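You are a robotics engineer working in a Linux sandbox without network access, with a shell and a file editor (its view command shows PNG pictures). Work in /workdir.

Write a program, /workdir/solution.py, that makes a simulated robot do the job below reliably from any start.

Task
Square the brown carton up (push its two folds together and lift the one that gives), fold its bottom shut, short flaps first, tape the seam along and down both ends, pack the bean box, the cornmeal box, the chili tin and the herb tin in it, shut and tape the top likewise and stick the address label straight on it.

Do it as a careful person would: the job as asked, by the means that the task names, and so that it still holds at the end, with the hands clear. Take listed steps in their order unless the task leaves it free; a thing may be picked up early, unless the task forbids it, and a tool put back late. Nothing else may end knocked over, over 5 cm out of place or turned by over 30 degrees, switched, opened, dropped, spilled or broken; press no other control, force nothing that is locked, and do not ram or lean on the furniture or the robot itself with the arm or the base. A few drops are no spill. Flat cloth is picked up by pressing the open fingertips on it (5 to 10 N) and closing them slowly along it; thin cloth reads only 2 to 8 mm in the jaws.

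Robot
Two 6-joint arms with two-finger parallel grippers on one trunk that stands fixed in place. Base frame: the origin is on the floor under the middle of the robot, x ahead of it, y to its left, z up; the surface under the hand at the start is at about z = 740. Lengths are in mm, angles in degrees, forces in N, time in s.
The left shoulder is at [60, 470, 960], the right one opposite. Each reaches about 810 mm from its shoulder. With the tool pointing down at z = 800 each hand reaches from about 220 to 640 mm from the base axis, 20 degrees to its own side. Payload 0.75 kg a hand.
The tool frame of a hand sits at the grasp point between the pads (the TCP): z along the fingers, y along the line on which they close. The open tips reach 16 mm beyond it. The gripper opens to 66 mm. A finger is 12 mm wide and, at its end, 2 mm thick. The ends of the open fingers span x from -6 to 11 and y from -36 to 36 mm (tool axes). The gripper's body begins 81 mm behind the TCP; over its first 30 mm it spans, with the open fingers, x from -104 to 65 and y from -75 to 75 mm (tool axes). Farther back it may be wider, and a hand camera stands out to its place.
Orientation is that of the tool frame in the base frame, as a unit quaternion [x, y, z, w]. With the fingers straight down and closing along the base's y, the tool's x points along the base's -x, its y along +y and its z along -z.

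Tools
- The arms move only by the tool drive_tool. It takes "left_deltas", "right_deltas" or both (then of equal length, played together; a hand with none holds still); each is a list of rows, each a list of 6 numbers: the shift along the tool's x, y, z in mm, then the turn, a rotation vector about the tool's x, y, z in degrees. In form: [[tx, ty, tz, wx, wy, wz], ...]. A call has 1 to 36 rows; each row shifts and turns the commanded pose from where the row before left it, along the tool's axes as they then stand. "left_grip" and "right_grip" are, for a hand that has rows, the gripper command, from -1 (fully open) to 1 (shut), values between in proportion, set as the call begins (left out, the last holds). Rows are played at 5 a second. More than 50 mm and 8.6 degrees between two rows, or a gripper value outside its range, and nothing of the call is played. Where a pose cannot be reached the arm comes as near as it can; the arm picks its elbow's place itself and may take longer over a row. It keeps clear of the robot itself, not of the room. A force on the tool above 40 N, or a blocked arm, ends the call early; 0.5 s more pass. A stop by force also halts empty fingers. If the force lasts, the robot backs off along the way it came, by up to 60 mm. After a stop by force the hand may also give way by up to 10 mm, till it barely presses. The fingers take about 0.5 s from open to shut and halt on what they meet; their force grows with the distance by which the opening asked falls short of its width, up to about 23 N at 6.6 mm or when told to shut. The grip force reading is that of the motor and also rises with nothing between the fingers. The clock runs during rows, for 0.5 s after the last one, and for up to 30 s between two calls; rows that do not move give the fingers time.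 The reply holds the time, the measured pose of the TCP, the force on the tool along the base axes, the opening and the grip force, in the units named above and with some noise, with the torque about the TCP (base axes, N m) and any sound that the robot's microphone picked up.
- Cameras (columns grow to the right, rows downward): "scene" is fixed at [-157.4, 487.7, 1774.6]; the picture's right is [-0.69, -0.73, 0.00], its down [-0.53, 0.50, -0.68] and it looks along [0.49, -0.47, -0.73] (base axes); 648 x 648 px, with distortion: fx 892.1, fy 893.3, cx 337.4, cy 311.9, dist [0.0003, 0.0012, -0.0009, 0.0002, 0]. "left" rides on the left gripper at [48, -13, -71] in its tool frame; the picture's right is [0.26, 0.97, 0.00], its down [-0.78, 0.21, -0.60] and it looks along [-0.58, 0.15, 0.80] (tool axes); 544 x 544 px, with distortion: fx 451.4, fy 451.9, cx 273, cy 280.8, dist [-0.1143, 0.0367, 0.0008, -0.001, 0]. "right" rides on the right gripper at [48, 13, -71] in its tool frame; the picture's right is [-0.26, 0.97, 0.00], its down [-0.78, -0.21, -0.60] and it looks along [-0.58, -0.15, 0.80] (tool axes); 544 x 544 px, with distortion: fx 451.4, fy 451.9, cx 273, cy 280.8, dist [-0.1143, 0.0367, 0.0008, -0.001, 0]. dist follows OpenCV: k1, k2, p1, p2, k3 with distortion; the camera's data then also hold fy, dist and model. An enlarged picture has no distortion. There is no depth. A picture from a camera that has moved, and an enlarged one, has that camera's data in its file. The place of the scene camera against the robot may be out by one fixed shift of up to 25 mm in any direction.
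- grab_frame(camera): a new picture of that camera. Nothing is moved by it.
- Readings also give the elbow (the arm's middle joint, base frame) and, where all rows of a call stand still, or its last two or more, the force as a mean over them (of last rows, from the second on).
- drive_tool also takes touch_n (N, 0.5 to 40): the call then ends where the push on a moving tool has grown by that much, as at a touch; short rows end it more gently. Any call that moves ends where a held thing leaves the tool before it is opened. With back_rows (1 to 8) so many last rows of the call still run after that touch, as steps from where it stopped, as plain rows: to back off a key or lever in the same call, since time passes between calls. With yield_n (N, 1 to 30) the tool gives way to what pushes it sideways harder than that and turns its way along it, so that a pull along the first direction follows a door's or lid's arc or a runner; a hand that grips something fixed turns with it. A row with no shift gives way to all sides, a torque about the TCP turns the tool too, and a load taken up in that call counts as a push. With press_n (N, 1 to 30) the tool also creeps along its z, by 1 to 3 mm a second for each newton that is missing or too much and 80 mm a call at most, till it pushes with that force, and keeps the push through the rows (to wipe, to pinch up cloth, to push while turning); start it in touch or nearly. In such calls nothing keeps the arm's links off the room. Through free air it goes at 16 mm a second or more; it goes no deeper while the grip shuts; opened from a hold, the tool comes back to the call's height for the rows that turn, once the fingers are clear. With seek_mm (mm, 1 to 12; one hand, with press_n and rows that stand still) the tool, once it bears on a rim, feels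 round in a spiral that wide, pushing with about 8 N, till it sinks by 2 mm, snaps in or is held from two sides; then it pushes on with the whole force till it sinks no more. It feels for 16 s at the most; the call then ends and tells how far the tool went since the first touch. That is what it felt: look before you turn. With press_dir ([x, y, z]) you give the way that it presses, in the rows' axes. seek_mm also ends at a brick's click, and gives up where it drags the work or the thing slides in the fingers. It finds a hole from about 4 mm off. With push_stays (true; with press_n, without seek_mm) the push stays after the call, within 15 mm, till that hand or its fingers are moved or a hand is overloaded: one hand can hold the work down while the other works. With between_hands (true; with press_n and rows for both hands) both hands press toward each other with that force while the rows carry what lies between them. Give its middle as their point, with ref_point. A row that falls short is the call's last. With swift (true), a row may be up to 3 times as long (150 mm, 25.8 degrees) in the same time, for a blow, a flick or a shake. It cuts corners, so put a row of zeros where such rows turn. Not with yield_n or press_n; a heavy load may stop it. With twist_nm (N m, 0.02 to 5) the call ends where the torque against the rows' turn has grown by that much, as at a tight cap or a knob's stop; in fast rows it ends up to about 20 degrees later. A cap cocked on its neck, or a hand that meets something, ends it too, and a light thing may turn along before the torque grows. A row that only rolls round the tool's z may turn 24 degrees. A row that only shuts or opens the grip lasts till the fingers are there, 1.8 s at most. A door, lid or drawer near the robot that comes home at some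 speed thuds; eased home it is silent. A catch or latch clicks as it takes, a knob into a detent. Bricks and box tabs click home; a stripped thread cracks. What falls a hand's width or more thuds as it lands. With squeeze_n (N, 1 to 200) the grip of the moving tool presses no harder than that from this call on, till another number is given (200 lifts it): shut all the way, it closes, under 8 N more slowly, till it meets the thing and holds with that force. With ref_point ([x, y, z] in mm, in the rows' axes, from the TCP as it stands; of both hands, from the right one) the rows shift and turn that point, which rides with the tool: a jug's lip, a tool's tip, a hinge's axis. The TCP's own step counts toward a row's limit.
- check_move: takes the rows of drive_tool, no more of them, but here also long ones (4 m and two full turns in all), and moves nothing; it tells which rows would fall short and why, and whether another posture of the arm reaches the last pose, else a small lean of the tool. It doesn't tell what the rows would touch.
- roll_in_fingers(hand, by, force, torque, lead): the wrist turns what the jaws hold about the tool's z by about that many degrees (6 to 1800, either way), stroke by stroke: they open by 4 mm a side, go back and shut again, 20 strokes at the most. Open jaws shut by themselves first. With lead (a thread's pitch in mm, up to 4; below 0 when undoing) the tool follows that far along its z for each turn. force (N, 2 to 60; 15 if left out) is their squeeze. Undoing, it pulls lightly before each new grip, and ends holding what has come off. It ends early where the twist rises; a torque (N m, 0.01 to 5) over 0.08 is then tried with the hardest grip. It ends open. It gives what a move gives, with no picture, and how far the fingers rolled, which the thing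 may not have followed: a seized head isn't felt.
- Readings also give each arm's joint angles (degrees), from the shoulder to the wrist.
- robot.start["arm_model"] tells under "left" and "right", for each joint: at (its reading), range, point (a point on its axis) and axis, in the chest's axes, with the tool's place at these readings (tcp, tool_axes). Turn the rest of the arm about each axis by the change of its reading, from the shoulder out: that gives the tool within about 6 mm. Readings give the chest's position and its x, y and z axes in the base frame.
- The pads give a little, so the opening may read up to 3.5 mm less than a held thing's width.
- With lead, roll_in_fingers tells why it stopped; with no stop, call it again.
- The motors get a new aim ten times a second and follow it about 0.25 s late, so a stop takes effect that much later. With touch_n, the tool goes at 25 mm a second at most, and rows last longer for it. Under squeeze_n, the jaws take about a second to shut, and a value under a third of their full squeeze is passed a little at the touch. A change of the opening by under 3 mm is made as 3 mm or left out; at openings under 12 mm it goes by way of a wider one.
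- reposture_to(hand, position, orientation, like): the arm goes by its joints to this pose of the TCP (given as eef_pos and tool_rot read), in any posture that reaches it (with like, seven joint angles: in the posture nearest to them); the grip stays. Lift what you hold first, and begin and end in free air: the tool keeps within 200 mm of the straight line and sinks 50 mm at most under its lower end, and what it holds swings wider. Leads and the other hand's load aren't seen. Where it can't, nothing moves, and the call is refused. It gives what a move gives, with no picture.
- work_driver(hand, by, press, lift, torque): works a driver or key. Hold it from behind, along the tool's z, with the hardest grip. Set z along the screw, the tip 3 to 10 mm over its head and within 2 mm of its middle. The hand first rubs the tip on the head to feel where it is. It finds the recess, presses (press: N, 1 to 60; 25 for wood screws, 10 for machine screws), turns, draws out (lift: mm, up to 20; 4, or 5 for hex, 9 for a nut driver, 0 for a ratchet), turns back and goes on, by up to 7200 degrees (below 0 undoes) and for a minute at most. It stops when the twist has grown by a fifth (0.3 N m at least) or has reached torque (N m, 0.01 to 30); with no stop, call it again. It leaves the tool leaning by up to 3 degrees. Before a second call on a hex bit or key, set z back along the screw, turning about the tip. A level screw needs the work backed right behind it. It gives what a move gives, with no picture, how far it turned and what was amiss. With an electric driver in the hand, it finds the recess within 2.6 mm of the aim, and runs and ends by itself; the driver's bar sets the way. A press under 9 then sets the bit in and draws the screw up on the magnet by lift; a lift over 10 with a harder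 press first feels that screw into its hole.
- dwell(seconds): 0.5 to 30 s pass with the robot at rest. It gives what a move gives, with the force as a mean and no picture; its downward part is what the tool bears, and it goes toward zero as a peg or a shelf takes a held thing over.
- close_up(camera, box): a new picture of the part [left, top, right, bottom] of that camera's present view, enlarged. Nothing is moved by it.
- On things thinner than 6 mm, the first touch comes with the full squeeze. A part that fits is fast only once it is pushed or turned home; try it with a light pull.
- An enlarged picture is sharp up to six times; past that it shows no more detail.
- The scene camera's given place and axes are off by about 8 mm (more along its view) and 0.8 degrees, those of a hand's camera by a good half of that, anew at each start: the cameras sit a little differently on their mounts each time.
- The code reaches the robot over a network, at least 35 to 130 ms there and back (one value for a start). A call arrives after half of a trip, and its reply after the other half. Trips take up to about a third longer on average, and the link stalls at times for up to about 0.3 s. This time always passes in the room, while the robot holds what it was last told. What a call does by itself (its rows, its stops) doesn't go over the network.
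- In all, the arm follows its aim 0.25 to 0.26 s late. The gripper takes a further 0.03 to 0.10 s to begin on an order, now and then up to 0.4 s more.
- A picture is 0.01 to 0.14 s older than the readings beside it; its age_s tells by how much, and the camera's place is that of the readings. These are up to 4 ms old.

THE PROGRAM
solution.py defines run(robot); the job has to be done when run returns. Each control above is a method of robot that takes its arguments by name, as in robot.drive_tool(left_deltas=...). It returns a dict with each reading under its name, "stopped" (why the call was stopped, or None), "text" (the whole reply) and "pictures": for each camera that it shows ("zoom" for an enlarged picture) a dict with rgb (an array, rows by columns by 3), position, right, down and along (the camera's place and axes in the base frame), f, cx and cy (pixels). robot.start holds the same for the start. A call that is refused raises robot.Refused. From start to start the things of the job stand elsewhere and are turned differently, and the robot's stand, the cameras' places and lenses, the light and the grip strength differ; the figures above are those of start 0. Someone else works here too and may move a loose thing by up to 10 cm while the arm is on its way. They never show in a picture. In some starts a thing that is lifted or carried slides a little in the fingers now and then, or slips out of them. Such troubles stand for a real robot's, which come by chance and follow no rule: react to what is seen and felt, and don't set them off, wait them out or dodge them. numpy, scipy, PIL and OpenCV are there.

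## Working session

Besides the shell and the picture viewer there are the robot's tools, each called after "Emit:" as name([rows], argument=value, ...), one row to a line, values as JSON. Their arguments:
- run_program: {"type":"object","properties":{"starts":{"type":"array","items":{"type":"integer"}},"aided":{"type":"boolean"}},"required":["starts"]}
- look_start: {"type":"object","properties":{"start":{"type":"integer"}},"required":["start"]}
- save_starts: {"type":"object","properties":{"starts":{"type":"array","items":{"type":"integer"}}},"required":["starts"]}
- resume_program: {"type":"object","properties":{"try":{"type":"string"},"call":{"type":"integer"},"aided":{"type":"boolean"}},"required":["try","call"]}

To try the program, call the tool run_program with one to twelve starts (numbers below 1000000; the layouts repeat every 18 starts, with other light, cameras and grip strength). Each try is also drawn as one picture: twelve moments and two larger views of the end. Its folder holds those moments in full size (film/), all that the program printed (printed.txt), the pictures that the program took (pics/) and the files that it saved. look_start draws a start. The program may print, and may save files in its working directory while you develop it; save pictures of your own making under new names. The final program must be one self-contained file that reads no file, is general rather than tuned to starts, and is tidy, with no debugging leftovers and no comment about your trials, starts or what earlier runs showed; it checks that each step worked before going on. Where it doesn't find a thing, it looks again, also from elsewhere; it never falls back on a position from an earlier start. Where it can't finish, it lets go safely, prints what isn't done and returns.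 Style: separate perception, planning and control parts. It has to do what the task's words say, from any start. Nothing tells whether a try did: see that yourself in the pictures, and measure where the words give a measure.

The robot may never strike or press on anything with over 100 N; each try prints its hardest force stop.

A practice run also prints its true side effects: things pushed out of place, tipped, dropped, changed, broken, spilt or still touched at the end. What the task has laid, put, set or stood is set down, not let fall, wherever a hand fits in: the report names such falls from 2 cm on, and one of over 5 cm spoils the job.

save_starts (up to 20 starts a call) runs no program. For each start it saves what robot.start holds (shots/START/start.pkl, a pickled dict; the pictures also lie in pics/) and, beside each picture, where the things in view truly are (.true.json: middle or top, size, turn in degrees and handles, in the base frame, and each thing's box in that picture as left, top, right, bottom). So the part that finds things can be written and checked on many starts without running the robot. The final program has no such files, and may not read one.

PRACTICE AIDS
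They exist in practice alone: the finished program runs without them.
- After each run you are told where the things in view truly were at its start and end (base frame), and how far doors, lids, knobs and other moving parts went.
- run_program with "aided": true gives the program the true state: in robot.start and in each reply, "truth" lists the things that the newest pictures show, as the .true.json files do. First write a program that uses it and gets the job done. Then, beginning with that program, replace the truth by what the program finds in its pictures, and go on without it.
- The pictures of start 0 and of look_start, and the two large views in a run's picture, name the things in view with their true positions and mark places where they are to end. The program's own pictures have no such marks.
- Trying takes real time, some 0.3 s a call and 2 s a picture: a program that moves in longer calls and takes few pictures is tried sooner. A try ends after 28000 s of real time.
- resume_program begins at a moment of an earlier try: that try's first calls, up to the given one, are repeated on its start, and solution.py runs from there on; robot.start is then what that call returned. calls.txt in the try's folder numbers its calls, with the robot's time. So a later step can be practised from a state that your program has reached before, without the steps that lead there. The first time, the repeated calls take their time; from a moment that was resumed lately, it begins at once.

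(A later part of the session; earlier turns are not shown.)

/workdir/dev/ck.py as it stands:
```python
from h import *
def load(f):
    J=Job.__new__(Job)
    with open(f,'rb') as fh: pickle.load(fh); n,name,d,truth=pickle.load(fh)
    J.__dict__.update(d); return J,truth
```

```bash
cd /workdir && grep -vE "^   (fit|find)|^  (at|roll|contr)" runs/108_start48/log.txt | cut -c1-250 | sed -n 1,90p
```

```text
   carton [448.0, -228.0, 742.0] -129.0 0 in [413.0, -200.0, 818.0] kb=0 kt=0 kw=178 fb=0 ft=0 lb=0 lt=0 lw=2 rb=-0 rt=-0 rw=2
   est [ 446.8 -227.2  740. ] -127.6
== CK 66 before 01make_room t=148.0
   carton [448.0, -228.0, 742.0] -129.0 0 in [413.0, -200.0, 818.0] kb=0 kt=0 kw=178 fb=0 ft=0 lb=0 lt=0 lw=2 rb=-0 rt=-0 rw=2
   est [ 446.8 -227.2  740. ] -127.6
== CK 107 before 02square t=216.0
   carton [385.0, -206.0, 742.0] -98.0 0 in [341.0, -200.0, 818.0] kb=0 kt=0 kw=88 fb=0 ft=0 lb=0 lt=0 lw=92 rb=0 rt=0 rw=92
   est [ 337.2 -196.7  818.5] yaw 81.8 corner 91.1 [0. 0. 0. 0.]
== CK 157 before 03stand t=319.1
   carton [399.0, -85.0, 866.0] 174.0 90 in [391.0, -161.0, 911.0] kb=-0 kt=0 kw=92 fb=0 ft=1 lb=0 lt=0 lw=88 rb=-0 rt=0 rw=88
   est [ 391.8 -162.2  916.5] yaw -6.2 corner 88.8 [ 0.8  0.1 -0.8  1.2]
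== CK 171 before 04fold_shorts t=348.9
   carton [394.0, -83.0, 866.0] 174.0 90 in [387.0, -159.0, 911.0] kb=-0 kt=1 kw=92 fb=0 ft=1 lb=85 lt=-0 lw=88 rb=83 rt=0 rw=88
   est [ 385.7 -158.8  916.5] yaw -5.7 corner 88.8 [78.5  0.5 86.2  0.1]
== CK 191 before 05fold_longs t=413.7
   carton [394.0, -77.0, 866.0] 174.0 90 in [385.0, -153.0, 911.0] kb=90 kt=1 kw=92 fb=90 ft=1 lb=90 lt=-0 lw=88 rb=90 rt=0 rw=88
   est [ 385.1 -152.7  916.5] yaw -6.5 corner 88.4 [90.3 92.3 89.5 90.3]
== CK 217 before 06tape t=487.6
   carton [392.0, -73.0, 866.0] 174.0 90 in [384.0, -149.0, 911.0] kb=90 kt=1 kw=92 fb=90 ft=1 lb=90 lt=-0 lw=88 rb=90 rt=0 rw=88
   est [ 383.2 -149.3  916.5] yaw -6.3 corner 87.9 [90.5 83.3 87.6 87.4]
== CK 424 before 07flip t=796.7
  STOP 428 stopped in row 3 (left hand): the force on the tool passed its limit at 40 N (the readings are from after the stop); the commanded pose is now the measured one
  RETRY 428 stopped in row 3 (left hand): the force on the tool passed its limit at 40 N (the readings are from after the stop); the commanded pose is now the measured one ['flip:2135', 'move:1380', 'play:1401']
   carton [392.0, -73.0, 866.0] 174.0 90 in [384.0, -149.0, 911.0] kb=90 kt=1 kw=92 fb=90 ft=1 lb=90 lt=-0 lw=88 rb=90 rt=0 rw=88
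   est [ 383.2 -149.3  916.5] yaw -6.3 corner 87.9 [90.5 83.3 87.6 87.4]
  STOP 437 stopped in row 25 (left hand): the force on the tool passed its limit at 40 N (the readings are from after the stop); the commanded pose is now the measured one
  RETRY 437 stopped in row 25 (left hand): the force on the tool passed its limit at 40 N (the readings are from after the stop); the commanded pose is now the measured one ['flip:2134', 'travel:1477', 'move:1380', 'play:1401']
   carton [392.0, -73.0, 866.0] 174.0 90 in [384.0, -149.0, 911.0] kb=90 kt=1 kw=92 fb=90 ft=1 lb=90 lt=-0 lw=88 rb=90 rt=0 rw=88
   est [ 384.6 -150.   916.5] yaw -6.3 corner 88.5 [90.5 82.4 86.9 87.3]
  STOP 449 stopped in row 3 (left hand): the force on the tool passed its limit at 40 N (the readings are from after the stop); the commanded pose is now the measured one
  RETRY 449 stopped in row 3 (left hand): the force on the tool passed its limit at 40 N (the readings are from after the stop); the commanded pose is now the measured one ['flip:2135', 'move:1380', 'play:1401']
   carton [392.0, -73.0, 866.0] 174.0 90 in [384.0, -149.0, 911.0] kb=90 kt=1 kw=92 fb=90 ft=1 lb=90 lt=-0 lw=88 rb=90 rt=0 rw=88
   est [ 384.5 -149.8  916.5] yaw -6.2 corner 88.6 [90.5 80.8 86.2 87.5]
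  STOP 458 stopped in row 25 (left hand): the force on the tool passed its limit at 40 N (the readings are from after the stop); the commanded pose is now the measured one
  RETRY 458 stopped in row 25 (left hand): the force on the tool passed its limit at 40 N (the readings are from after the stop); the commanded pose is now the measured one ['flip:2134', 'travel:1477', 'move:1380', 'play:1401']
   carton [392.0, -73.0, 866.0] 174.0 90 in [384.0, -149.0, 911.0] kb=90 kt=1 kw=92 fb=90 ft=1 lb=90 lt=-0 lw=88 rb=90 rt=0 rw=88
   est [ 384.5 -149.7  916.5] yaw -6.3 corner 89.1 [90.5 86.7 86.  96.6]
  STOP 467 stopped in row 25 (left hand): the force on the tool passed its limit at 40 N (the readings are from after the stop); the commanded pose is now the measured one
  RETRY 467 stopped in row 25 (left hand): the force on the tool passed its limit at 40 N (the readings are from after the stop); the commanded pose is now the measured one ['flip:2134', 'travel:1477', 'move:1380', 'play:1401']
   carton [392.0, -73.0, 866.0] 174.0 90 in [384.0, -149.0, 911.0] kb=90 kt=1 kw=92 fb=90 ft=1 lb=90 lt=-0 lw=88 rb=90 rt=0 rw=88
   est [ 384.5 -149.5  916.5] yaw -6.3 corner 88.9 [90.4 87.5 86.4 96.9]
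  STOP 477 stopped (left hand): the force on the tool passed its limit at 40 N (the readings are from after the stop); the commanded pose is now the measured one
   carton [402.0, -91.0, 792.0] -10.0 90 in [389.0, -167.0, 748.0] kb=90 kt=1 kw=92 fb=90 ft=1 lb=90 lt=-0 lw=88 rb=90 rt=0 rw=88
   est [ 395.  -166.   842.8] yaw -9.9 corner 92.7 [ 1.2  2.4 -0.7  0. ]
== CK 497 before 08spread t=950.6
   carton [402.0, -91.0, 792.0] -10.0 90 in [389.0, -167.0, 748.0] kb=90 kt=-32 kw=92 fb=90 ft=-26 lb=90 lt=-0 lw=88 rb=90 rt=0 rw=88
   est [ 394.2 -165.3  842.8] yaw -10.4 corner 93.1 [  1.9 -22.7  -1.4 -34.1]
== CK 507 before 09pack_all t=970.1
   carton [401.0, -90.0, 792.0] -10.0 90 in [388.0, -165.0, 748.0] kb=90 kt=-32 kw=92 fb=90 ft=-26 lb=90 lt=-0 lw=88 rb=90 rt=0 rw=88
   est [ 394.6 -164.6  842.8] yaw -10.0 corner 92.5 [  1.5 -23.3  -2.6 -33.3]
== CK 639 before 10fold_shorts t=1214.2
   carton [401.0, -89.0, 792.0] -9.0 90 in [389.0, -165.0, 748.0] kb=90 kt=-32 kw=92 fb=90 ft=-26 lb=90 lt=78 lw=88 rb=90 rt=78 rw=88
   est [ 393.9 -163.6  842.8] yaw -9.9 corner 92.8 [ 78.8 -24.7  79.2 -32.4]
== CK 659 before 11unspread t=1277.2
   carton [414.0, -88.0, 792.0] -10.0 90 in [401.0, -163.0, 748.0] kb=90 kt=-1 kw=91 fb=90 ft=1 lb=90 lt=78 lw=89 rb=90 rt=78 rw=89
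   est [ 404.3 -161.8  842.8] yaw -10.2 corner 91.0 [78.2  3.1 79.8 -2.3]
== CK 669 before 12fold_longs t=1299.8
   carton [414.0, -85.0, 792.0] -11.0 90 in [400.0, -160.0, 748.0] kb=90 kt=90 kw=91 fb=90 ft=90 lb=90 lt=90 lw=89 rb=90 rt=90 rw=90
   est [ 403.3 -161.2  842.8] yaw -11.1 corner 89.8 [90.7 93.5 90.5 92.5]
== CK 694 before 13tape t=1367.2
   carton [414.0, -85.0, 792.0] -11.0 90 in [400.0, -161.0, 748.0] kb=90 kt=91 kw=90 fb=90 ft=91 lb=90 lt=94 lw=90 rb=90 rt=94 rw=90
   est [ 403.5 -160.3  842.8] yaw -11.3 corner 91.2 [90.9 95.6 89.2 96.6]
== CK 819 before 14label t=1536.7
  OOR 823 row 22 (row 22: the arm would meet the robot's body; short by 11.0 mm and 5.0 degrees)
  RETRY 823 left hand out of reach, approached as far as the arm can ['label:2262', 'peel_label:2228', 'travel:1477', 'move:1380', 'play:1401']
   carton [414.0, -85.0, 792.0] -11.0 90 in [400.0, -161.0, 748.0] kb=90 kt=91 kw=90 fb=90 ft=91 lb=90 lt=94 lw=90 rb=90 rt=94 rw=90
   est [ 403.5 -160.3  842.8] yaw -11.3 corner 91.2 [90.9 95.6 89.2 96.6]
  OOR 834 row 13 (row 13: the arm would meet the robot's body; short by 8.0 mm and 3.0 degrees)
  RETRY 834 left hand out of reach, approached as far as the arm can ['label:2262', 'peel_label:2228', 'travel:1477', 'move:1380', 'play:1401']
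   carton [414.0, -85.0, 792.0] -11.0 90 in [400.0, -161.0, 748.0] kb=90 kt=91 kw=90 fb=90 ft=91 lb=90 lt=94 lw=90 rb=90 rt=94 rw=90
   est [ 403.1 -160.6  842.8] yaw -10.9 corner 91.5 [91.1 95.9 89.3 99.6]
  OOR 845 row 13 (row 13: the arm would meet the robot's body; short by 8.0 mm and 3.0 degrees)
  RETRY 845 left hand out of reach, approached as far as the arm can ['label:2262', 'peel_label:2228', 'travel:1477', 'move:1380', 'play:1401']
   carton [414.0, -85.0, 792.0] -11.0 90 in [400.0, -161.0, 748.0] kb=90 kt=91 kw=90 fb=90 ft=91 lb=90 lt=94 lw=90 rb=90 rt=94 rw=90
   est [ 403.1 -160.5  842.8] yaw -10.8 corner 91.4 [ 91.4  96.   89.6 101.9]
  OOR 856 row 13 (row 13: the arm would meet the robot's body; short by 7.0 mm and 3.0 degrees)
  RETRY 856 left hand out of reach, approached as far as the arm can ['label:2262', 'peel_label:2228', 'travel:1477', 'move:1380', 'play:1401']
   carton [414.0, -85.0, 792.0] -11.0 90 in [400.0, -161.0, 748.0] kb=90 kt=91 kw=90 fb=90 ft=91 lb=90 lt=94 lw=90 rb=90 rt=94 rw=90
   est [ 403.5 -160.8  842.8] yaw -10.8 corner 91.4 [ 91.7  95.4  89.7 107.1]
  OOR 867 row 13 (row 13: the arm would meet the robot's body; short by 8.0 mm and 3.0 degrees)
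  RETRY 867 left hand out of reach, approached as far as the arm can ['label:2262', 'peel_label:2228', 'travel:1477', 'move:1380', 'play:1401']
   carton [414.0, -85.0, 792.0] -11.0 90 in [400.0, -161.0, 748.0] kb=90 kt=91 kw=90 fb=90 ft=91 lb=90 lt=94 lw=90 rb=90 rt=94 rw=90
   est [ 403.2 -160.7  842.8] yaw -11.0 corner 91.5 [ 92.   94.8  89.9 109.3]
  OOR 878 row 13 (row 13: the arm would meet the robot's body; short by 8.0 mm and 3.0 degrees)
  RETRY 878 left hand out of reach, approached as far as the arm can ['label:2262', 'peel_label:2228', 'travel:1477', 'move:1380', 'play:1401']
   carton [414.0, -85.0, 792.0] -11.0 90 in [400.0, -161.0, 748.0] kb=90 kt=91 kw=90 fb=90 ft=91 lb=90 lt=94 lw=90 rb=90 rt=94 rw=90
   est [ 403.3 -160.5  842.8] yaw -10.9 corner 91.6 [ 92.3  94.9  90.1 111.6]
TROUBLE label left hand out of reach, approached as far as the arm can ['attempt:54', 'label:2262', 'peel_label:2228', 'travel:1477', 'move:1380', 'play:1401']
   carton [414.0, -85.0, 792.0] -11.0 90 in [400.0, -161.0, 748.0] kb=90 kt=91 kw=90 fb=90 ft=91 lb=90 lt=94 lw=90 rb=90 rt=94 rw=90
   est [ 403.3 -160.5  842.8] yaw -10.9 corner 91.6 [ 92.3  94.9  90.1 111.6]
```

```bash
cd /workdir && cat parts/57_choices.py parts/55_moves.py
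```

```text
# ======================================================================================================================
# Planning: where the work is done
# ======================================================================================================================

Sites = namedtuple("Sites", "flat tube station")


def gap_between(blocks, others):
    balls = np.vstack([block.balls(10) for block in blocks])
    return min((other.distance(balls[:, :3]) - balls[:, 3]).min() for other in others)


def rate_squaring(spaces, flat, tube):
    """How well the carton can be opened from one spot and bent over and picked up at another."""
    lying = Carton.lying(tube, 90)
    runs = (("left", [fold_stop(flat, 2).moved(flat.y * 12), fold_stop(flat, 45), fold_stop(tube, 88)]),
            ("right", [fold_hook(flat, 2), fold_hook(flat, 45), fold_hook(tube, 88), top_drag(tube, 90), top_drag(tube, 135)]),
            ("right", [(lying.pose @ flap_pinch(lying)).ahead(-back).moved(-Y * 7) for back in (0, 40)]))
    shapes = Carton.lying(flat, 2).blocks() + Carton.lying(tube, 135).blocks()
    return min(gap_between(shapes, spaces["left"].blocks), *(spaces[hand].rate(poses) for hand, poses in runs))


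def upright_spot(station):
    """Where the carton stands once it is turned over: it is lower then, and the gun needs more room before it."""
    return level(408, station.p[1] - 5, TABLE, -2)


def rate_station(spaces, spot):
    """How well the standing carton can be shut, taped and turned over on a spot."""
    upright = upright_spot(spot)
    top, bottom = Carton.standing(upright, 90, (0,) * 4, True), Carton.standing(spot, 90, (0,) * 4, False)
    turn = (spot, 12, 90), (spot, 0, 90), (spot.moved(Z * 110), 0, 180), (upright, 0, 270), (upright, 12, 270)
    runs = [(hand, [wall_clamp(place, hand, gap, roll) for place, gap, roll in turn]) for hand in HANDS]
    for carton in (top, bottom):
        runs += [("left", [straddle(carton, -55, 0)]), ("left", [flap_push(carton, LEFT, angle, 0) for angle in (0, 40, 85)]),
                 ("right", [flap_push(carton, RIGHT, angle, 0) for angle in (0, 40, 85)]),
                 ("right", [gun_at(carton, *place).pose for place in ((FAR, 140, -48), (FAR, 140, 40), (TOP, -110, 15))])]
    return min(gap_between(top.body(), spaces["left"].blocks), *(spaces[hand].rate(poses) for hand, poses in runs))


def choose_sites(spaces, found):
    """The spots for the flat carton, the lying tube and the standing carton that leave the arms most room."""
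    def merit(flat, tube):
        effort = 0 if flat is found else 6 + norm(flat.p - level(395, -120, TABLE).p) / 30 + abs(flat.yaw) / 5
        return min(rate_squaring(spaces, flat, tube), 12) - effort - abs(tube.p[1] + 200) / 20

    flats = [level(x, y, TABLE, yaw) for x in (385, 400, 415) for y in (-200, -175, -150, -120, -90) for yaw in (0, -8)]
    pairs = [(flat, flat.moved(flat.y * (y - flat.p[1]))) for flat in flats + [found] * int(-13 < found.yaw < 6)
             for y in (-180, -200, -220) if y < flat.p[1] + 5]
    stations = [level(x, y, TABLE, yaw) for x in (380, 390) for y in (-145, -155, -165) for yaw in (-8, -2)]
    station = max(stations, key=lambda spot: min(rate_station(spaces, spot), 15) - abs(spot.p[1] + 155) / 20)
    return Sites(*max(pairs, key=lambda pair: merit(*pair)), station)


def working_room(sites, found):
    """Blocks on the table that have to be free of goods."""
    room = [Box(found.blend(sites.flat, share), (-140, -275, 0), (140, 125, 50)) for share in np.linspace(0, 1, 4)]
    room += [Box(sites.flat, (-40, 0, 0), (40, HALF_LENGTH + 130, 50)), Box(sites.tube, (-140, -150, 0), (140, HALF_LENGTH + 65, 50))]
    return room + [Box(sites.station, (-160, -125, 0), (180, 125, 50)), Box(sites.station, (-55, 0, 0), (75, HALF_WIDTH + 135, 50)),
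                   Box(upright_spot(sites.station), (-125, 0, 0), (0, HALF_WIDTH + 160, 50))]


def free_places(scene, name, room):
    """Spots on the bare table where a box or tin stands clear of the room and of all else, the nearest first."""
    kind, now = GOODS[name], scene.spots[name]
    length, width = kind.blocks[0][1][:2]
    rim = rectangle(length, width, GOODS_HEIGHT / 2)[::10]
    spots = [level(x, y, TABLE, yaw) for x, y in scene.bare[scene.bare.sum(1) % 20 == 0]
             for yaw in (range(0, 180, 30) if kind.period else [0])]
    points = np.array([spot @ rim for spot in spots])
    free = cKDTree(scene.bare).query(points[..., :2])[0].max(1) < 7.5
    free &= points[..., 0].min(1) > 255
    for blocks, margin in ((room, 2), (scene.blocks((name, "table", "flat carton")), 32)):
        for block in blocks:
            free &= block.distance(points).min(1) > margin
    return sorted(itertools.compress(spots, free), key=lambda spot: norm(spot.p - now.p) + abs(wrap(spot.yaw - now.yaw, 180)) / 2)


def rate_pick(space, grasp):
    return space.rate([hover(grasp), grasp.ahead(-40), grasp, grasp.moved(Z * 70)], 12)


def best_grasp(space, spot, grasps):
    """The rating of the best of some grasps of a thing on a spot, and that grasp; the earlier one of equals."""
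    return max(((rate_pick(space, spot @ grasp), grasp) for grasp in grasps), key=lambda pair: pair[0])


def goods_grasps(name, slants=(0, 12, -12, 24, -24, 36, -36, 48, -48), along=0):
    return [goods_grasp(turn, slant, 20, along) for slant in slants for turn in range(0, 360, GOODS[name].period or 30)]


def ways_to_take(spaces, name, spot):
    """Lists of ways to lift a box or tin, as hand, skew and grasp; the surer lists first.

    A box that has no room for a hand over its middle is taken off centre, or else a little skew: it then rights itself.
    """
    centred, aside, skews = goods_grasps(name), [], []
    if GOODS[name].period:
        aside = goods_grasps(name, along=24) + goods_grasps(name, along=-24)
        skews = [BASE.turned(axis, angle, Z * GOODS_HEIGHT / 2) for axis in (X, Z) for angle in (11, -11)]
    for choice, grasps, least in (([BASE], centred, 6), ([BASE], aside, 6), ([BASE], centred + aside, 0),
                                  (skews, centred + aside, 3), ([BASE], centred + aside, -4)):
        yield [(hand, skew, grasp) for skew in choice for grasp in grasps for hand in HANDS
               if rate_pick(spaces[hand], spot @ skew @ grasp) > least]


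def plan_shift(spaces, name, spot, places):
    """A way to lift a box or tin and the first of the places that it can be taken to; None if there is none."""
    for ways in filter(None, ways_to_take(spaces, name, spot)):
        rolls = [spaces[hand].arm.chain.solve(spot @ skew @ grasp)[5] for hand, skew, grasp in ways]
        places, candidates = itertools.tee(places)
        for place in candidates:
            for ((hand, skew, grasp), roll), turn in itertools.product(zip(ways, rolls), range(0, 360, GOODS[name].period or 90)):
                turned = place.turned(Z, turn)
                q = spaces[hand].arm.chain.solve(turned @ grasp)
                if slack(q) > 3 and abs(q[5] - roll) < 150 and rate_pick(spaces[hand], turned @ grasp) > 9:
                    return hand, skew, grasp, turned
    return None


def handy_gun_spot(chain, spot):
    """A spot of the lying gun, turned about its grip just so far that the wrist can follow the ways to it and away."""
    def turned(turn):
        return spot.turned(Z, turn, spot @ GUN_GRASP.p)

    def merit(turn):
        gun = turned(turn).moved(Z * GUN_HEIGHT)
        poses = [(gun @ GUN_GRASP).ahead(-back) for back in (0, 45, 90)]
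        poses += [(gun @ GUN_HELD).moved(Z * rise) for rise in (7, 40, 70, 110)]
        return min(3, *(slack(chain.solve(pose)) for pose in poses)) - abs(turn) / 5

    return turned(max((0, 3, -3, 6, -6, 9, -9, 12, -12), key=merit))
# ======================================================================================================================
# Planning: tool poses for each kind of move
# ======================================================================================================================

def tip_at(point, R, offset=(0, 0, 0)):
    """The tool pose that puts the shut fingers' tip, or a point at an offset from it, on a point."""
    return Pose(point - R @ (FINGERTIP + offset), R)


def pressing(pose, force):
    return Push(pose, np.asarray(force, float), pose @ FINGERTIP)


def gazes(hand, target, azimuth, tilt, distance):
    """Tool poses that show a target to the hand's camera from about one direction, each with its cost."""
    for swing, nod, farther, roll in itertools.product((0, -25, 25), (0, -12, 12, 24), (0, -60, 60), range(0, 360, 30)):
        along = lean(rot(Z, azimuth + swing) @ X, tilt + nod)
        camera = Pose(target - along * (distance + farther), axes(along, x=rot(Z, roll) @ X) @ rot(X, -8))
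        yield abs(swing) + 2 * abs(nod) + abs(farther) / 2, camera @ camera_mount(hand).inv()


def goods_grasp(turn, slant, depth, along=0):
    """The hand across a box or tin, in that thing's frame, slanted along it."""
    return tip_at(vec(along, 0, GOODS_HEIGHT - depth), rot(Z, turn) @ rot(Y, slant) @ axes(-Z, y=Y))


def hover(grasp):
    """Short of a grasp, where the hand's camera shows the thing between the fingers."""
    return grasp @ Pose((30, 0, -90))


def flat_drag(spot, along, turn):
    """The shut right hand upright on the flat carton, at a place between its folds."""
    return tip_at(spot @ vec(0, along, 2 * CARD), spot.R @ axes(lean(Y, 6), x=rot(Z, turn) @ X))


def fold_stop(spot, corner):
    """The shut left hand with its tip on the table against the left fold; it leans out as the wall rises.

    At first the fingers' backs are nearly upright, since a tip that leads them wedges itself into the fold.
    """
    R = spot.R @ axes(lean(-Y, np.interp(corner, (20, 85), (19, 42))), x=-X)
    return tip_at(spot @ vec(0, HALF_LENGTH + 2, 1), R)


def squeeze_limit(spot, torque):
    """The push between the folds at which one of the arms' waists bears a torque, in N m."""
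    levers = [abs(np.cross(spot.p - Chain(hand).shoulder, spot.y)[2]) for hand in HANDS]
    return min(26.0, 1000 * torque / max(levers))


def right_fold(spot, corner):
    return spot @ vec(0, -HALF_LENGTH - 2 * HALF_WIDTH * cosd(corner), CARD + 2 * HALF_WIDTH * sind(corner))


def fold_hook(spot, corner):
    """The open right hand with its outer finger behind the right fold."""
    hang = np.interp(corner, (12, 45), (0, 6))
    return tip_at(right_fold(spot, corner) - Z * hang, spot.R @ axes(lean(Y, 15), x=-X), (0, -FULL_OPENING / 2, 0))


def top_drag(spot, corner):
    """The open right hand with its inner fingertip on the lying tube's upper wall."""
    R = spot.R @ axes(lean(Y, np.interp(corner, (88, 108), (4, -4))), x=-X)
    return tip_at(right_fold(spot, corner) + spot.R @ vec(0, 63, CARD), R, (0, FULL_OPENING / 2 + 1, 0))


def flap_pinch(tube):
    """The right hand on the lying tube's right short flap, in the carton's frame."""
    R = axes(-Z * sind(38) + Y * cosd(38), y=X)
    return tip_at(tube.pose.inv() @ (tube.hinge(NEAR) @ vec(0, 0, FLAP - 18)), R)


def turning_up(tube, goal):
    """Frames that take the carton from lying to standing. Its far edge stays on the table while its weight would skew it."""
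    middle, frames = Pose(-Z * WALL / 2), []
    first, last = (tube.pose @ middle).p, (goal.pose @ middle).p
    for share in np.linspace(0, 1, 13)[1:]:
        R = rot(Z, share * wrap(goal.pose.yaw - tube.pose.yaw)) @ tube.pose.R @ rot(X, 90 * share)
        frame = Pose(first + share * (last - first), R) @ middle.inv()
        lowest = np.vstack(Carton(frame, tube.corner).solids())[:, 2].min()
        frames.append(frame.moved(Z * (TABLE + np.interp(share, (0.65, 0.85), (-1, 15)) - lowest)))
    return frames


def finger_back(point, toward, angle, overhang, roll):
    """The shut hand, leaning toward a level direction, with its lower finger's back on a point short of the tip."""
    R = axes(lean(toward, angle), x=roll * np.cross(toward, Z))
    under = -unit(toward) * cosd(angle) - Z * sind(angle)
    return tip_at(point - under * (FINGER_SLOPE * overhang + 2), R, (0, 0, -overhang))


def flap_pull(carton, side, angle, sense, roll, depth, slant=46):
    """The hand that draws a flap toward itself, inward (sense 1) or outward (-1): over its edge, then on its face."""
    hinge = carton.hinge(side)
    flap = hinge @ Pose(R=rot(Y, -sense * angle))
    toward = rot(Z, np.interp(angle, (50, 90), (-15, 0)) * (side == NEAR)) @ (sense * hinge.x)
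    if angle <= 62:
        return finger_back(flap @ vec(2 * sense, 0, FLAP) - Z * depth, toward, slant, 25, roll)
    return finger_back(flap @ vec(sense, 0, FLAP - 25) - Z * depth, toward,
                       np.interp(angle, (62, 90, 120), (slant, 30, 5)), 0, roll)


def flap_push(carton, side, angle, depth):
    """The hand that pushes a long flap shut from outside."""
    along, roll = (-40, 1) if side == LEFT else (25, -1)
    edge = carton.hinge(side) @ Pose(R=rot(Y, -angle)) @ vec(2, 0, FLAP) + carton.pose.x * along
    return finger_back(edge - Z * depth, -carton.hinge(side).x, np.interp(angle, (0, 30, 60, 85), (86, 78, 72, 66)),
                       np.interp(angle, (0, 50, 85), (25, 22, 12)), roll)


def flap_keep(carton, angle, force):
    """The shut left hand with its tip on the left flap's face, where the other flap cannot trap it."""
    point = carton.hinge(LEFT) @ Pose(R=rot(Y, -angle)) @ vec(2, 0, FLAP - 24) - carton.pose.x * 40
    return pressing(finger_back(point, -carton.hinge(LEFT).x, 56, 0, 1), -force * Z)


def seam_hold(carton, height):
    """The shut right hand with its tip across the seam, so that it keeps both long flaps down."""
    return finger_back(carton.pose @ vec(25, 14, CARD / 2 + height), carton.pose.y, 54, 0, -1)


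def short_flap_hold(carton, height):
    """The open right hand with one fingertip on each short flap."""
    R = carton.pose.R @ rot(Z, 10) @ axes(lean(X, 22), x=Y)
    return tip_at(carton.pose @ vec(46, -27, height), R, (0, np.sign(R[2, 1]) * (FULL_OPENING / 2 + 1), 0))


def straddle(carton, along, height):
    """The open left hand with one fingertip on each long flap."""
    toward = carton.pose.R @ rot(Z, -30 if along < 0 else -60) @ X
    return tip_at(carton.pose @ vec(along, 0, CARD / 2 + height), axes(lean(toward, 45), x=-toward), (5.5, 0, 0))


# The tool in the gun's frame: as it takes the handle, and amid the few degrees that the held gun can swing through.
GUN_GRASP = Pose((-184, 32.6, -9), axes(lean(X, 30), x=-X))
GUN_HELD = Pose((-185, 33.5, -12), axes(lean(X, 32.5), x=-X))
GUN_WEIGHT, GUN_CENTRE, ROLLER = 4.4, vec(-120, 45, 0), 12.0
# For each face that is taped: how steeply the handle stands, and how far the gun has swung sideways by then.
GUN_STANCES = {FAR: (92, 3), TOP: (76, -4), NEAR: (20, -9)}


def gun_at(carton, face, along, height, force=(0, 0)):
    """The hand that holds the roller on the seam's line, for a face of the carton.

    force is the roller's push along the seam and upward. The gun rocks in the fingers under it, so the hand turns on by as
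    much. It also leans a little to the side from which the pressed roller rights itself, and stays above the platform.
    """
    pitch, swung = GUN_STANCES[face]
    if face == NEAR:
        pitch += max(0, 815 - carton.pose.p[2] - height) / 5
    R = rot(Z, (carton.corner - 90) * (face != TOP)) @ axes(-Y, x=X * cosd(pitch) - Z * sind(pitch)) @ rot(Y, 2)
    gun = carton.pose @ Pose((along, -swung, height), R)
    hand, push = gun @ GUN_HELD, carton.pose.R @ vec(force[0], 0, force[1])
    torque = (np.cross(gun.p - hand.p, push) + np.cross(gun @ GUN_CENTRE - hand.p, GUN_WEIGHT * Z)) @ hand.z / 1000
    return Push(hand.turned(hand.z, np.sign(torque) * np.interp(abs(torque), (0, 0.55, 1.3), (0, 3.5, 17))), push, gun.p)


def gun_droop(opening):
    """How much lower than planned the roller lies on the near wall: a handle that rocks farther pries the fingers open."""
    return 5 * np.clip(opening - HANDLE_WIDTH - 0.9, 0, 2)


def wall_clamp(spot, hand, gap, roll):
    """The shut hand with its tip low on a long wall of the carton that stands on a spot; roll turns it about itself."""
    out = SIDE[hand] * Y
    R = spot.R @ axes(-out * cosd(12) - Z * sind(12), x=X * sind(roll) - Z * cosd(roll))
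    return tip_at(spot @ (out * (HALF_WIDTH + CARD + gap) + Z * (FLAP + 13)), R)


# For each of the goods: how far along the carton it goes, and on which side.
PACKING = {"bean box": (-47, 1), "cornmeal box": (-47, -1), "chili tin": (50, 1), "herb tin": (50, -1)}


def packing_grasps(name):
    """The shallow grasps with which the gripper fits into the carton."""
    return [goods_grasp(turn, slant, 15) for slant in (10, -25) for turn in range(0, 360, GOODS[name].period or 30)]


def packing_pose(carton, name, grasp):
    """The hand as it sets a box or tin into the carton: on its inner edge, the wrist leaning toward the carton's middle."""
    along, side = PACKING[name]
    edge = Pose((along, side * 13, 2 - WALL), rot(X, side * 16))
    return carton.pose @ edge @ level(0, side * GOODS_WIDTH / 2, 0, -heading(along * grasp.z)) @ grasp


def label_pinch(frame, along, height):
    """The left hand on the label's free end, closing across its faces; frame lies amid the label."""
    return tip_at(frame @ vec(along, 0, height), frame.R @ rot(Y, 36) @ rot(Z, -15) @ axes(X, y=Z))


def dab(frame, along, height):
    """The shut right hand with its tip on the label, amid which frame lies."""
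    return tip_at(frame @ vec(along, 0, height), frame.R @ axes(lean(vec(-0.3, 1, 0), 25), x=-Y))
```

```bash
cd /workdir && ls -d runs/*_start12 runs/*_start30 runs/*_start14 runs/*_start32; for r in runs/*_start12 runs/*_start30; do echo $r; grep -E "STOP|OOR|TROUBLE|ALL DONE" $r/log.txt | cut -c1-150 | head -5; done; cat dev/t_sites.py dev/mkscenes.py; sed -n 1,80p parts/50_routes.py
```

```text
runs/072_start12
runs/099_start12
runs/101_start12
runs/104_start30
runs/104_start32
runs/072_start12
runs/099_start12
TROUBLE make_room the goods could not be put aside ['attempt:1592', 'make_room:1629']
runs/101_start12
  STOP 154 stopped in row 18 (left hand): the arm was blocked; the commanded pose is now the measured one
  STOP 182 stopped in row 2 (left hand): the force on the tool passed its limit at 40 N (the readings are from after the stop); the commanded pose is 
  STOP 199 stopped in row 3 (left hand): the force on the tool passed its limit at 40 N (the readings are from after the stop); the commanded pose is 
  STOP 213 stopped in row 3 (left hand): the force on the tool passed its limit at 40 N (the readings are from after the stop); the commanded pose is 
  STOP 226 stopped in row 4 (left hand): the force on the tool passed its limit at 40 N (the readings are from after the stop); the commanded pose is 
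runs/104_start30
  STOP 91 stopped in row 5 (left hand): the held thing left the tool; the commanded pose is now the measured one
  STOP 174 stopped in row 19 (left hand): the arm was blocked; the commanded pose is now the measured one
  STOP 196 stopped in row 20 (left hand): the arm was blocked; the commanded pose is now the measured one
  STOP 238 stopped in row 19 (left hand): the arm was blocked; the commanded pose is now the measured one
  STOP 288 stopped in row 18 (left hand): the arm was blocked; the commanded pose is now the measured one
from data import *
import sys,time
def draw(sc,room,moves):
    im=np.full((560,1300,3),255,np.uint8); px=lambda p:(int(520-p[1]),int(760-p[0]))
    for p in sc.bare: cv2.circle(im,px(p),2,(200,230,200),-1)
    def box(b,c,t=1): cv2.polylines(im,[cv2.convexHull(np.array([px(p) for p in b.corners()]))],True,c,t)
    for b in room: box(b,(255,200,120))
    for b in sc.blocks(['table'])[1:]: box(b,(0,0,0),2)
    for n,a,b in moves: box(blocks_of(GOODS[n],a)[0],(0,0,255)); cv2.line(im,px(a.p),px(b.p),(0,0,255))
    return cv2.resize(im,None,fx=.5,fy=.5,interpolation=cv2.INTER_AREA)
class Virt(Job):
    def __init__(s,sc): s.scene=sc; s.arms={h:Arm(h) for h in HANDS}; s.moves=[]
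    def park(s,*h): pass
    def pick(s,h,n,g,k=BASE):
        s.held=n,g
        if k.gap(BASE)[1]>1: print('    skew',rotvec(k.R).round())
    def set_down(s,h,p):
        n,g=s.held; print('   ',n,h,p.p[:2].round(),round(p.yaw),'off',round(abs((g@FINGERTIP)[0])),'slant',round(np.degrees(np.arccos(-g.z[2])))); s.moves.append((n,s.scene.spots[n],p)); s.scene.spots[n]=p
if __name__=='__main__':
  ims=[]
  for s in sys.argv[1:]:
    J=Virt(pickle.load(open(f'/tmp/scene{s}.pkl','rb'))); t=time.time()
    try: J.make_room()
    except Trouble as e: print(e)
    si=J.sites; S=J.spaces([*GOODS,'flat carton','table'])
    print(s,[(v.p[:2].round().tolist(),round(v.yaw)) for v in si],round(rate_squaring(S,si.flat,si.tube)),round(rate_station(S,si.station)),round(squeeze_limit(si.flat,7.6)),len(J.moves),round(time.time()-t,1))
    ims.append(draw(J.scene,working_room(si,J.scene.spots['flat carton']),J.moves))
  while len(ims)%2: ims.append(ims[0]*0)
  cv2.imwrite('pics/a.jpg',np.vstack([np.hstack(ims[i:i+2]) for i in range(0,len(ims),2)]))
"""dumps /tmp/sceneS.pkl from the newest survey checkpoint of each start"""
import ck,glob,pickle,re
for f in sorted(glob.glob('/workdir/runs/*/ck_*01make_room.pkl')):
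    s=re.search(r'start(\d+)',f).group(1); J,t=ck.load(f); pickle.dump(J.scene,open(f'/tmp/scene{s}.pkl','wb'))
# ======================================================================================================================
# Planning: room for the arms
# ======================================================================================================================

class Space:
    """The free room of one arm among blocks and beside the other arm."""

    MARGIN = 22.0

    def __init__(self, arm, blocks, other=None, opening=None):
        self.arm, self.blocks = arm, blocks
        self.tool = arm.tool_balls(opening)
        self.other = None if other is None else other.chain.balls(other.q, other.tool_balls())

    def clearances(self, postures):
        centres, radii = self.arm.chain.balls(postures, self.tool)
        room = np.min([block.distance(centres) for block in self.blocks], 0)
        room[:, :Chain.SHOULDER_BALLS] = np.inf
        if self.other is not None:
            others, sizes = self.other[0][0], self.other[1]
            squares = np.sum(centres ** 2, -1)[..., None] + np.sum(others ** 2, -1) - 2 * centres @ others.T
            room = np.minimum(room, (np.sqrt(np.maximum(squares, 0)) - sizes - 8).min(-1))
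        return (room - radii).min(-1)

    def rate(self, poses, enough=MARGIN):
        """How well a run of tool poses can be done: the least of clearance and joint slack, capped at enough."""
        postures = [self.arm.chain.solve(pose) for pose in poses]
        least = min(map(slack, postures))
        if least < 0 or np.abs(np.diff(postures, axis=0)).max(initial=0) > 130:
            return -1000.0
        reach = min(200 - q[2] for q in postures), min(q[2] - 22 for q in postures)
        return min(enough, 3 * least, 3 * min(reach), self.clearances(postures).min())

    def route(self, goal):
        """Postures to go through, by the joints, from the arm's aim to a goal posture.

        Near its ends a route may be as tight as they are. Where no roomy one is found, a tighter one has to do.
        """
        start, chain = self.arm.q, self.arm.chain
        ends = self.clearances([start, goal])
        nodes = [start, goal]
        for q, rise, back in itertools.product((start, goal), (0, 40, 110, 200), (0, 25, 60)):
            nodes.append(chain.solve(chain.pose(q).ahead(-back).moved(Z * rise)) if rise or back else None)
        chance = np.random.default_rng(0)
        for margin, widening in ((self.MARGIN, 0.08),) * 2 + ((self.MARGIN, 0.035),) * 2 + ((16, 0.02), (12, 0.01), (8, 0)):
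            for share, spread in zip(np.clip(chance.uniform(-0.2, 1.2, 25), 0, 1), chance.uniform(0.3, 1.4, 25)):
                stray = chance.normal(size=6) * (22, 18, 18, 30, 22, 35) - 18 * np.eye(6)[1]
                nodes.append(start + share * (goal - start) + spread * stray)
            nodes = nodes[:2] + [q for q in nodes[2:] if slack(q) > 2 and q[4] > 0]
            way = self.search(np.array(nodes), ends, margin, widening)
            if way is not None:
                return way
        raise Trouble(f"no free way for the {self.arm.hand} arm")

    def search(self, nodes, ends, margin, widening):
        """The shortest chain of free legs from the first node to the second, testing legs only as they are needed."""
        weights = vec(8, 8, 7, 3, 3.5, 1.5)
        lengths = norm((nodes[:, None] - nodes) * weights)

        def free(postures):
            away = norm((postures[:, None] - nodes[:2]) * weights)
            return self.clearances(postures) >= np.minimum(margin, (ends - 2 + widening * away).min(1))

        usable = free(nodes)
        costs, passed = (lengths + 60) * np.outer(usable, usable), set()
        for _ in range(400):
            total, before = dijkstra(costs, indices=1, return_predecessors=True)
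            if not np.isfinite(total[0]):
                return None
            way = [0]
            while way[-1] != 1:
                way.append(before[way[-1]])
            for a, b in zip(way, way[1:]):
                if (a, b) not in passed and not free(np.linspace(nodes[a], nodes[b], int(lengths[a, b] / 16) + 2)).all():
                    costs[a, b] = costs[b, a] = 0
                    break
                passed.add((a, b))
            else:
                return list(nodes[way[1:]])
        return Nonels: cannot access 'runs/*_start14': No such file or directory
```

```bash
cd /workdir && cat parts/20_arm.py; ./py dev/rep.py 108_start48 425 429 left; ./py dev/rep.py 108_start48 474 481 left; cat dev/rep.py
```

```text
# ======================================================================================================================
# Models: the arms
# ======================================================================================================================

HANDS = ("left", "right")
SIDE = {"left": 1, "right": -1}
OTHER = {"left": "right", "right": "left"}
JOINT_RANGE = np.array([[-175, 175], [-104, 70], [2, 178], [-175, 175], [-105, 126], [-175, 175]], float)
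FULL_OPENING, GRASP_OPENING = 66.0, 62.0
FINGERTIP = vec(2.5, 0, 16)
FINGER_SLOPE = 0.293


class Chain:
    """Kinematics of one arm. Joint angles are the six that move, from the shoulder to the wrist."""

    UPPER, FORE, TOOL, CRANK = 305.9, 300.0, 200.0, 11.3
    # So many of the balls that cover the arm lie so near its shoulder that only the other arm can meet them.
    SHOULDER_BALLS = 2

    def __init__(self, hand):
        self.sense = -SIDE[hand]
        self.shoulder = vec(60, 470 * SIDE[hand], 960)

    def links(self, q):
        """Elbow, wrist, tool point, tool axes and joint axes, for one posture or an array of them."""
        q = np.moveaxis(np.asarray(q, float), -1, 0)
        base = rot(Z, self.sense * q[0])
        fore = base @ rot(Y, q[1] + q[2] - 90)
        bent = fore @ rot(X, self.sense * q[3]) @ rot(Y, q[4])
        tool = bent @ rot(X, self.sense * q[5]) @ rot(Y, 90)
        elbow = self.shoulder + (base @ rot(Y, q[1] + self.CRANK))[..., 2] * self.UPPER
        wrist = elbow + fore[..., 0] * self.FORE
        spins = [self.sense * base[..., 2], base[..., 1], base[..., 1],
                 self.sense * fore[..., 0], bent[..., 1], self.sense * bent[..., 0]]
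        return elbow, wrist, wrist + tool[..., 2] * self.TOOL, tool, spins

    def pose(self, q):
        return Pose(*self.links(q)[2:4])

    def solve(self, pose, bend=1):
        """The elbow-up posture for a tool pose with the wrist bent one way; None out of reach."""
        span = pose.p - pose.z * self.TOOL - self.shoulder
        length = norm(span)
        if not 60 < length < self.UPPER + self.FORE - 1:
            return None
        slant = np.degrees(np.arccos(span[2] / length))
        upper, fore = (np.degrees(np.arccos((a * a + length ** 2 - b * b) / (2 * a * length)))
                       for a, b in ((self.UPPER, self.FORE), (self.FORE, self.UPPER)))
        m = (rot(Z, heading(span)) @ rot(Y, slant + fore - 90)).T @ pose.R @ rot(Y, -90)
        wrist = np.degrees([self.sense * np.arctan2(bend * m[1, 0], -bend * m[2, 0]),
                            bend * np.arccos(np.clip(m[0, 0], -1, 1)),
                            self.sense * np.arctan2(bend * m[0, 1], bend * m[0, 2])])
        return vec(self.sense * heading(span), slant - upper - self.CRANK, upper + fore + self.CRANK, *wrist)

    def torques(self, q, force, point):
        """Joint torques (N m) of a force on the hand."""
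        elbow, wrist, _, _, spins = self.links(q)
        pivots = np.array([self.shoulder, self.shoulder, elbow, wrist, wrist, wrist])
        return np.sum(np.cross(point - pivots, force) * spins, 1) / 1000

    def turn_over(self, first, last, point):
        """Postures from one bend of the wrist to the other that keep a point of the tool on a straight line."""
        ends, postures = [self.pose(q) @ point for q in (first, last)], [first]
        for share in np.linspace(0, 1, 13)[1:]:
            q = postures[-1] + (last - first) / 12
            for _ in range(4):
                now = self.pose(q) @ point
                slopes = 1000 * np.array([self.torques(q, way, now)[:3] for way in (X, Y, Z)])
                q[:3] += np.degrees(np.linalg.solve(slopes, ends[0] + share * (ends[1] - ends[0]) - now))
            postures.append(q)
        return postures[1:]

    def own_weight(self, q):
        """Joint torques (N m) of the arm's own weight."""
        elbow, wrist, point, tool, _ = self.links(q)
        masses = ((7.8, self.shoulder + 0.68 * (elbow - self.shoulder), 2), (7.2, elbow + 0.7 * (wrist - elbow), 3),
                  (7.4, point + tool @ vec(-10, 0, -115), 6))
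        return sum(self.torques(q, -weight * Z, at) * (np.arange(6) < joints) for weight, at, joints in masses)

    def balls(self, q, tool_balls):
        """Centres (postures, balls, 3) and radii of balls that cover the arm and what rides on the tool."""
        elbow, wrist, point, tool, _ = self.links(np.atleast_2d(q))
        centres = [self.shoulder + share * (elbow - self.shoulder) for share in (0.55, 0.8, 1.0)]
        centres += [elbow + share * (wrist - elbow) for share in np.linspace(0.15, 1, 7)]
        riding = point[:, None] + tool_balls[:, :3] @ tool.transpose(0, 2, 1)
        return np.concatenate([np.stack(centres, 1), riding], 1), np.r_[[48] * 3, [40] * 7, tool_balls[:, 3]]


def slack(q):
    """Degrees to the nearest joint limit, or to the straight wrist where the arm loses a freedom."""
    if q is None:
        return -np.inf
    return min((q - JOINT_RANGE[:, 0]).min(), (JOINT_RANGE[:, 1] - q).min(), abs(q[4]) - 6, q[2] - 20)


def gripper_balls(hand, opening):
    """Rows of centre and radius, in tool axes, that cover the gripper."""
    finger = [(2.5 + side * x, y, z, radius) for side in (-1, 1) for x, y, z, radius in
              ((3, 2, 12, 4), (5, 3, 3, 6), (7, 5, -9, 8), (10, 8, -24, 10), (13, 11, -42, 13), (8, 10, -61, 13))]
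    balls = [(x, side * (y + opening / 2), z, radius) for x, y, z, radius in finger for side in (-1, 1)]
    balls += [(0, y, -81, 17) for y in np.linspace(-60, 60, 7)]
    balls += [(48, -13 * SIDE[hand], -80, 19), (30, -8 * SIDE[hand], -92, 18), (-82, 0, -117, 28), (-48, 0, -125, 20),
              (-5, 0, -112, 33), (-5, 0, -148, 35)]
    return np.array(balls, float)


def camera_mount(hand):
    """The nominal frame of a hand's camera in tool axes."""
    side = SIDE[hand]
    return Pose((48, -13 * side, -71), axes((-0.58, 0.15 * side, 0.80), x=(0.26 * side, 0.97, 0)))
425 804.0 l [405 -16 879] F[-5  6 28] op 0.0 g 3.9  
426 804.8 l [406 -16 879] F[-6  7 29] op 0.0 g 3.9  
427 811.7 l [406 -16 879] F[-7  9 31] op 0.0 g 4.1  
428 812.7 l [408 -20 879] F[ 5 -4  1] op 0.0 g 0.0  stopped in row 3 (left hand): the force on the tool passed its limit at 40 N (th
474 905.7 l [ 265   79 1069] F[ 3 -3  0] op 65.9 g 0.0  
476 911.8 l [418  -7 879] F[-10  18  34] op 0.0 g 0.1  
477 912.5 l [419  -7 879] F[ 0 -1  1] op 0.0 g 0.1  stopped (left hand): the force on the tool passed its limit at 40 N (the reading
478 916.6 l [419  -7 879] F[0 0 1] op 0.0 g 0.1  
479 917.8 l [416 -40 883] F[-3  4  2] op 0.0 g 0.1  
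480 918.8 l [401 -45 863] F[ 0 -1  1] op 0.0 g 0.2  
481 919.8 l [407 -40 861] F[-1  0  1] op 0.0 g 0.0  
"""rep.py run first last: readings of calls"""
import sys,pickle,glob,numpy as np
np.set_printoptions(precision=1,suppress=True,linewidth=200)
def replies(run):
    f=open(sorted(glob.glob(f'/workdir/runs/{run}*/replies.pkl'),key=len)[0],'rb'); out={}
    while True:
        try: n,r=pickle.load(f); out[n]=r
        except EOFError: return out
if __name__=='__main__':
    R=replies(sys.argv[1]); hs=sys.argv[4:] or ['left','right']
    for n in range(int(sys.argv[2]),int(sys.argv[3])+1):
        r=R.get(n)
        if r and 'left_eef_pos' in r: print(n,r['time'],*[f"{h[0]} {np.round(r[h+'_eef_pos']).astype(int)} F{np.round(r[h+'_ft_force']).astype(int)} op {r[h+'_opening']} g {r[h+'_grip_force']}" for h in hs],r.get('heard') or '',(r.get('stopped') or '')[:80])
```

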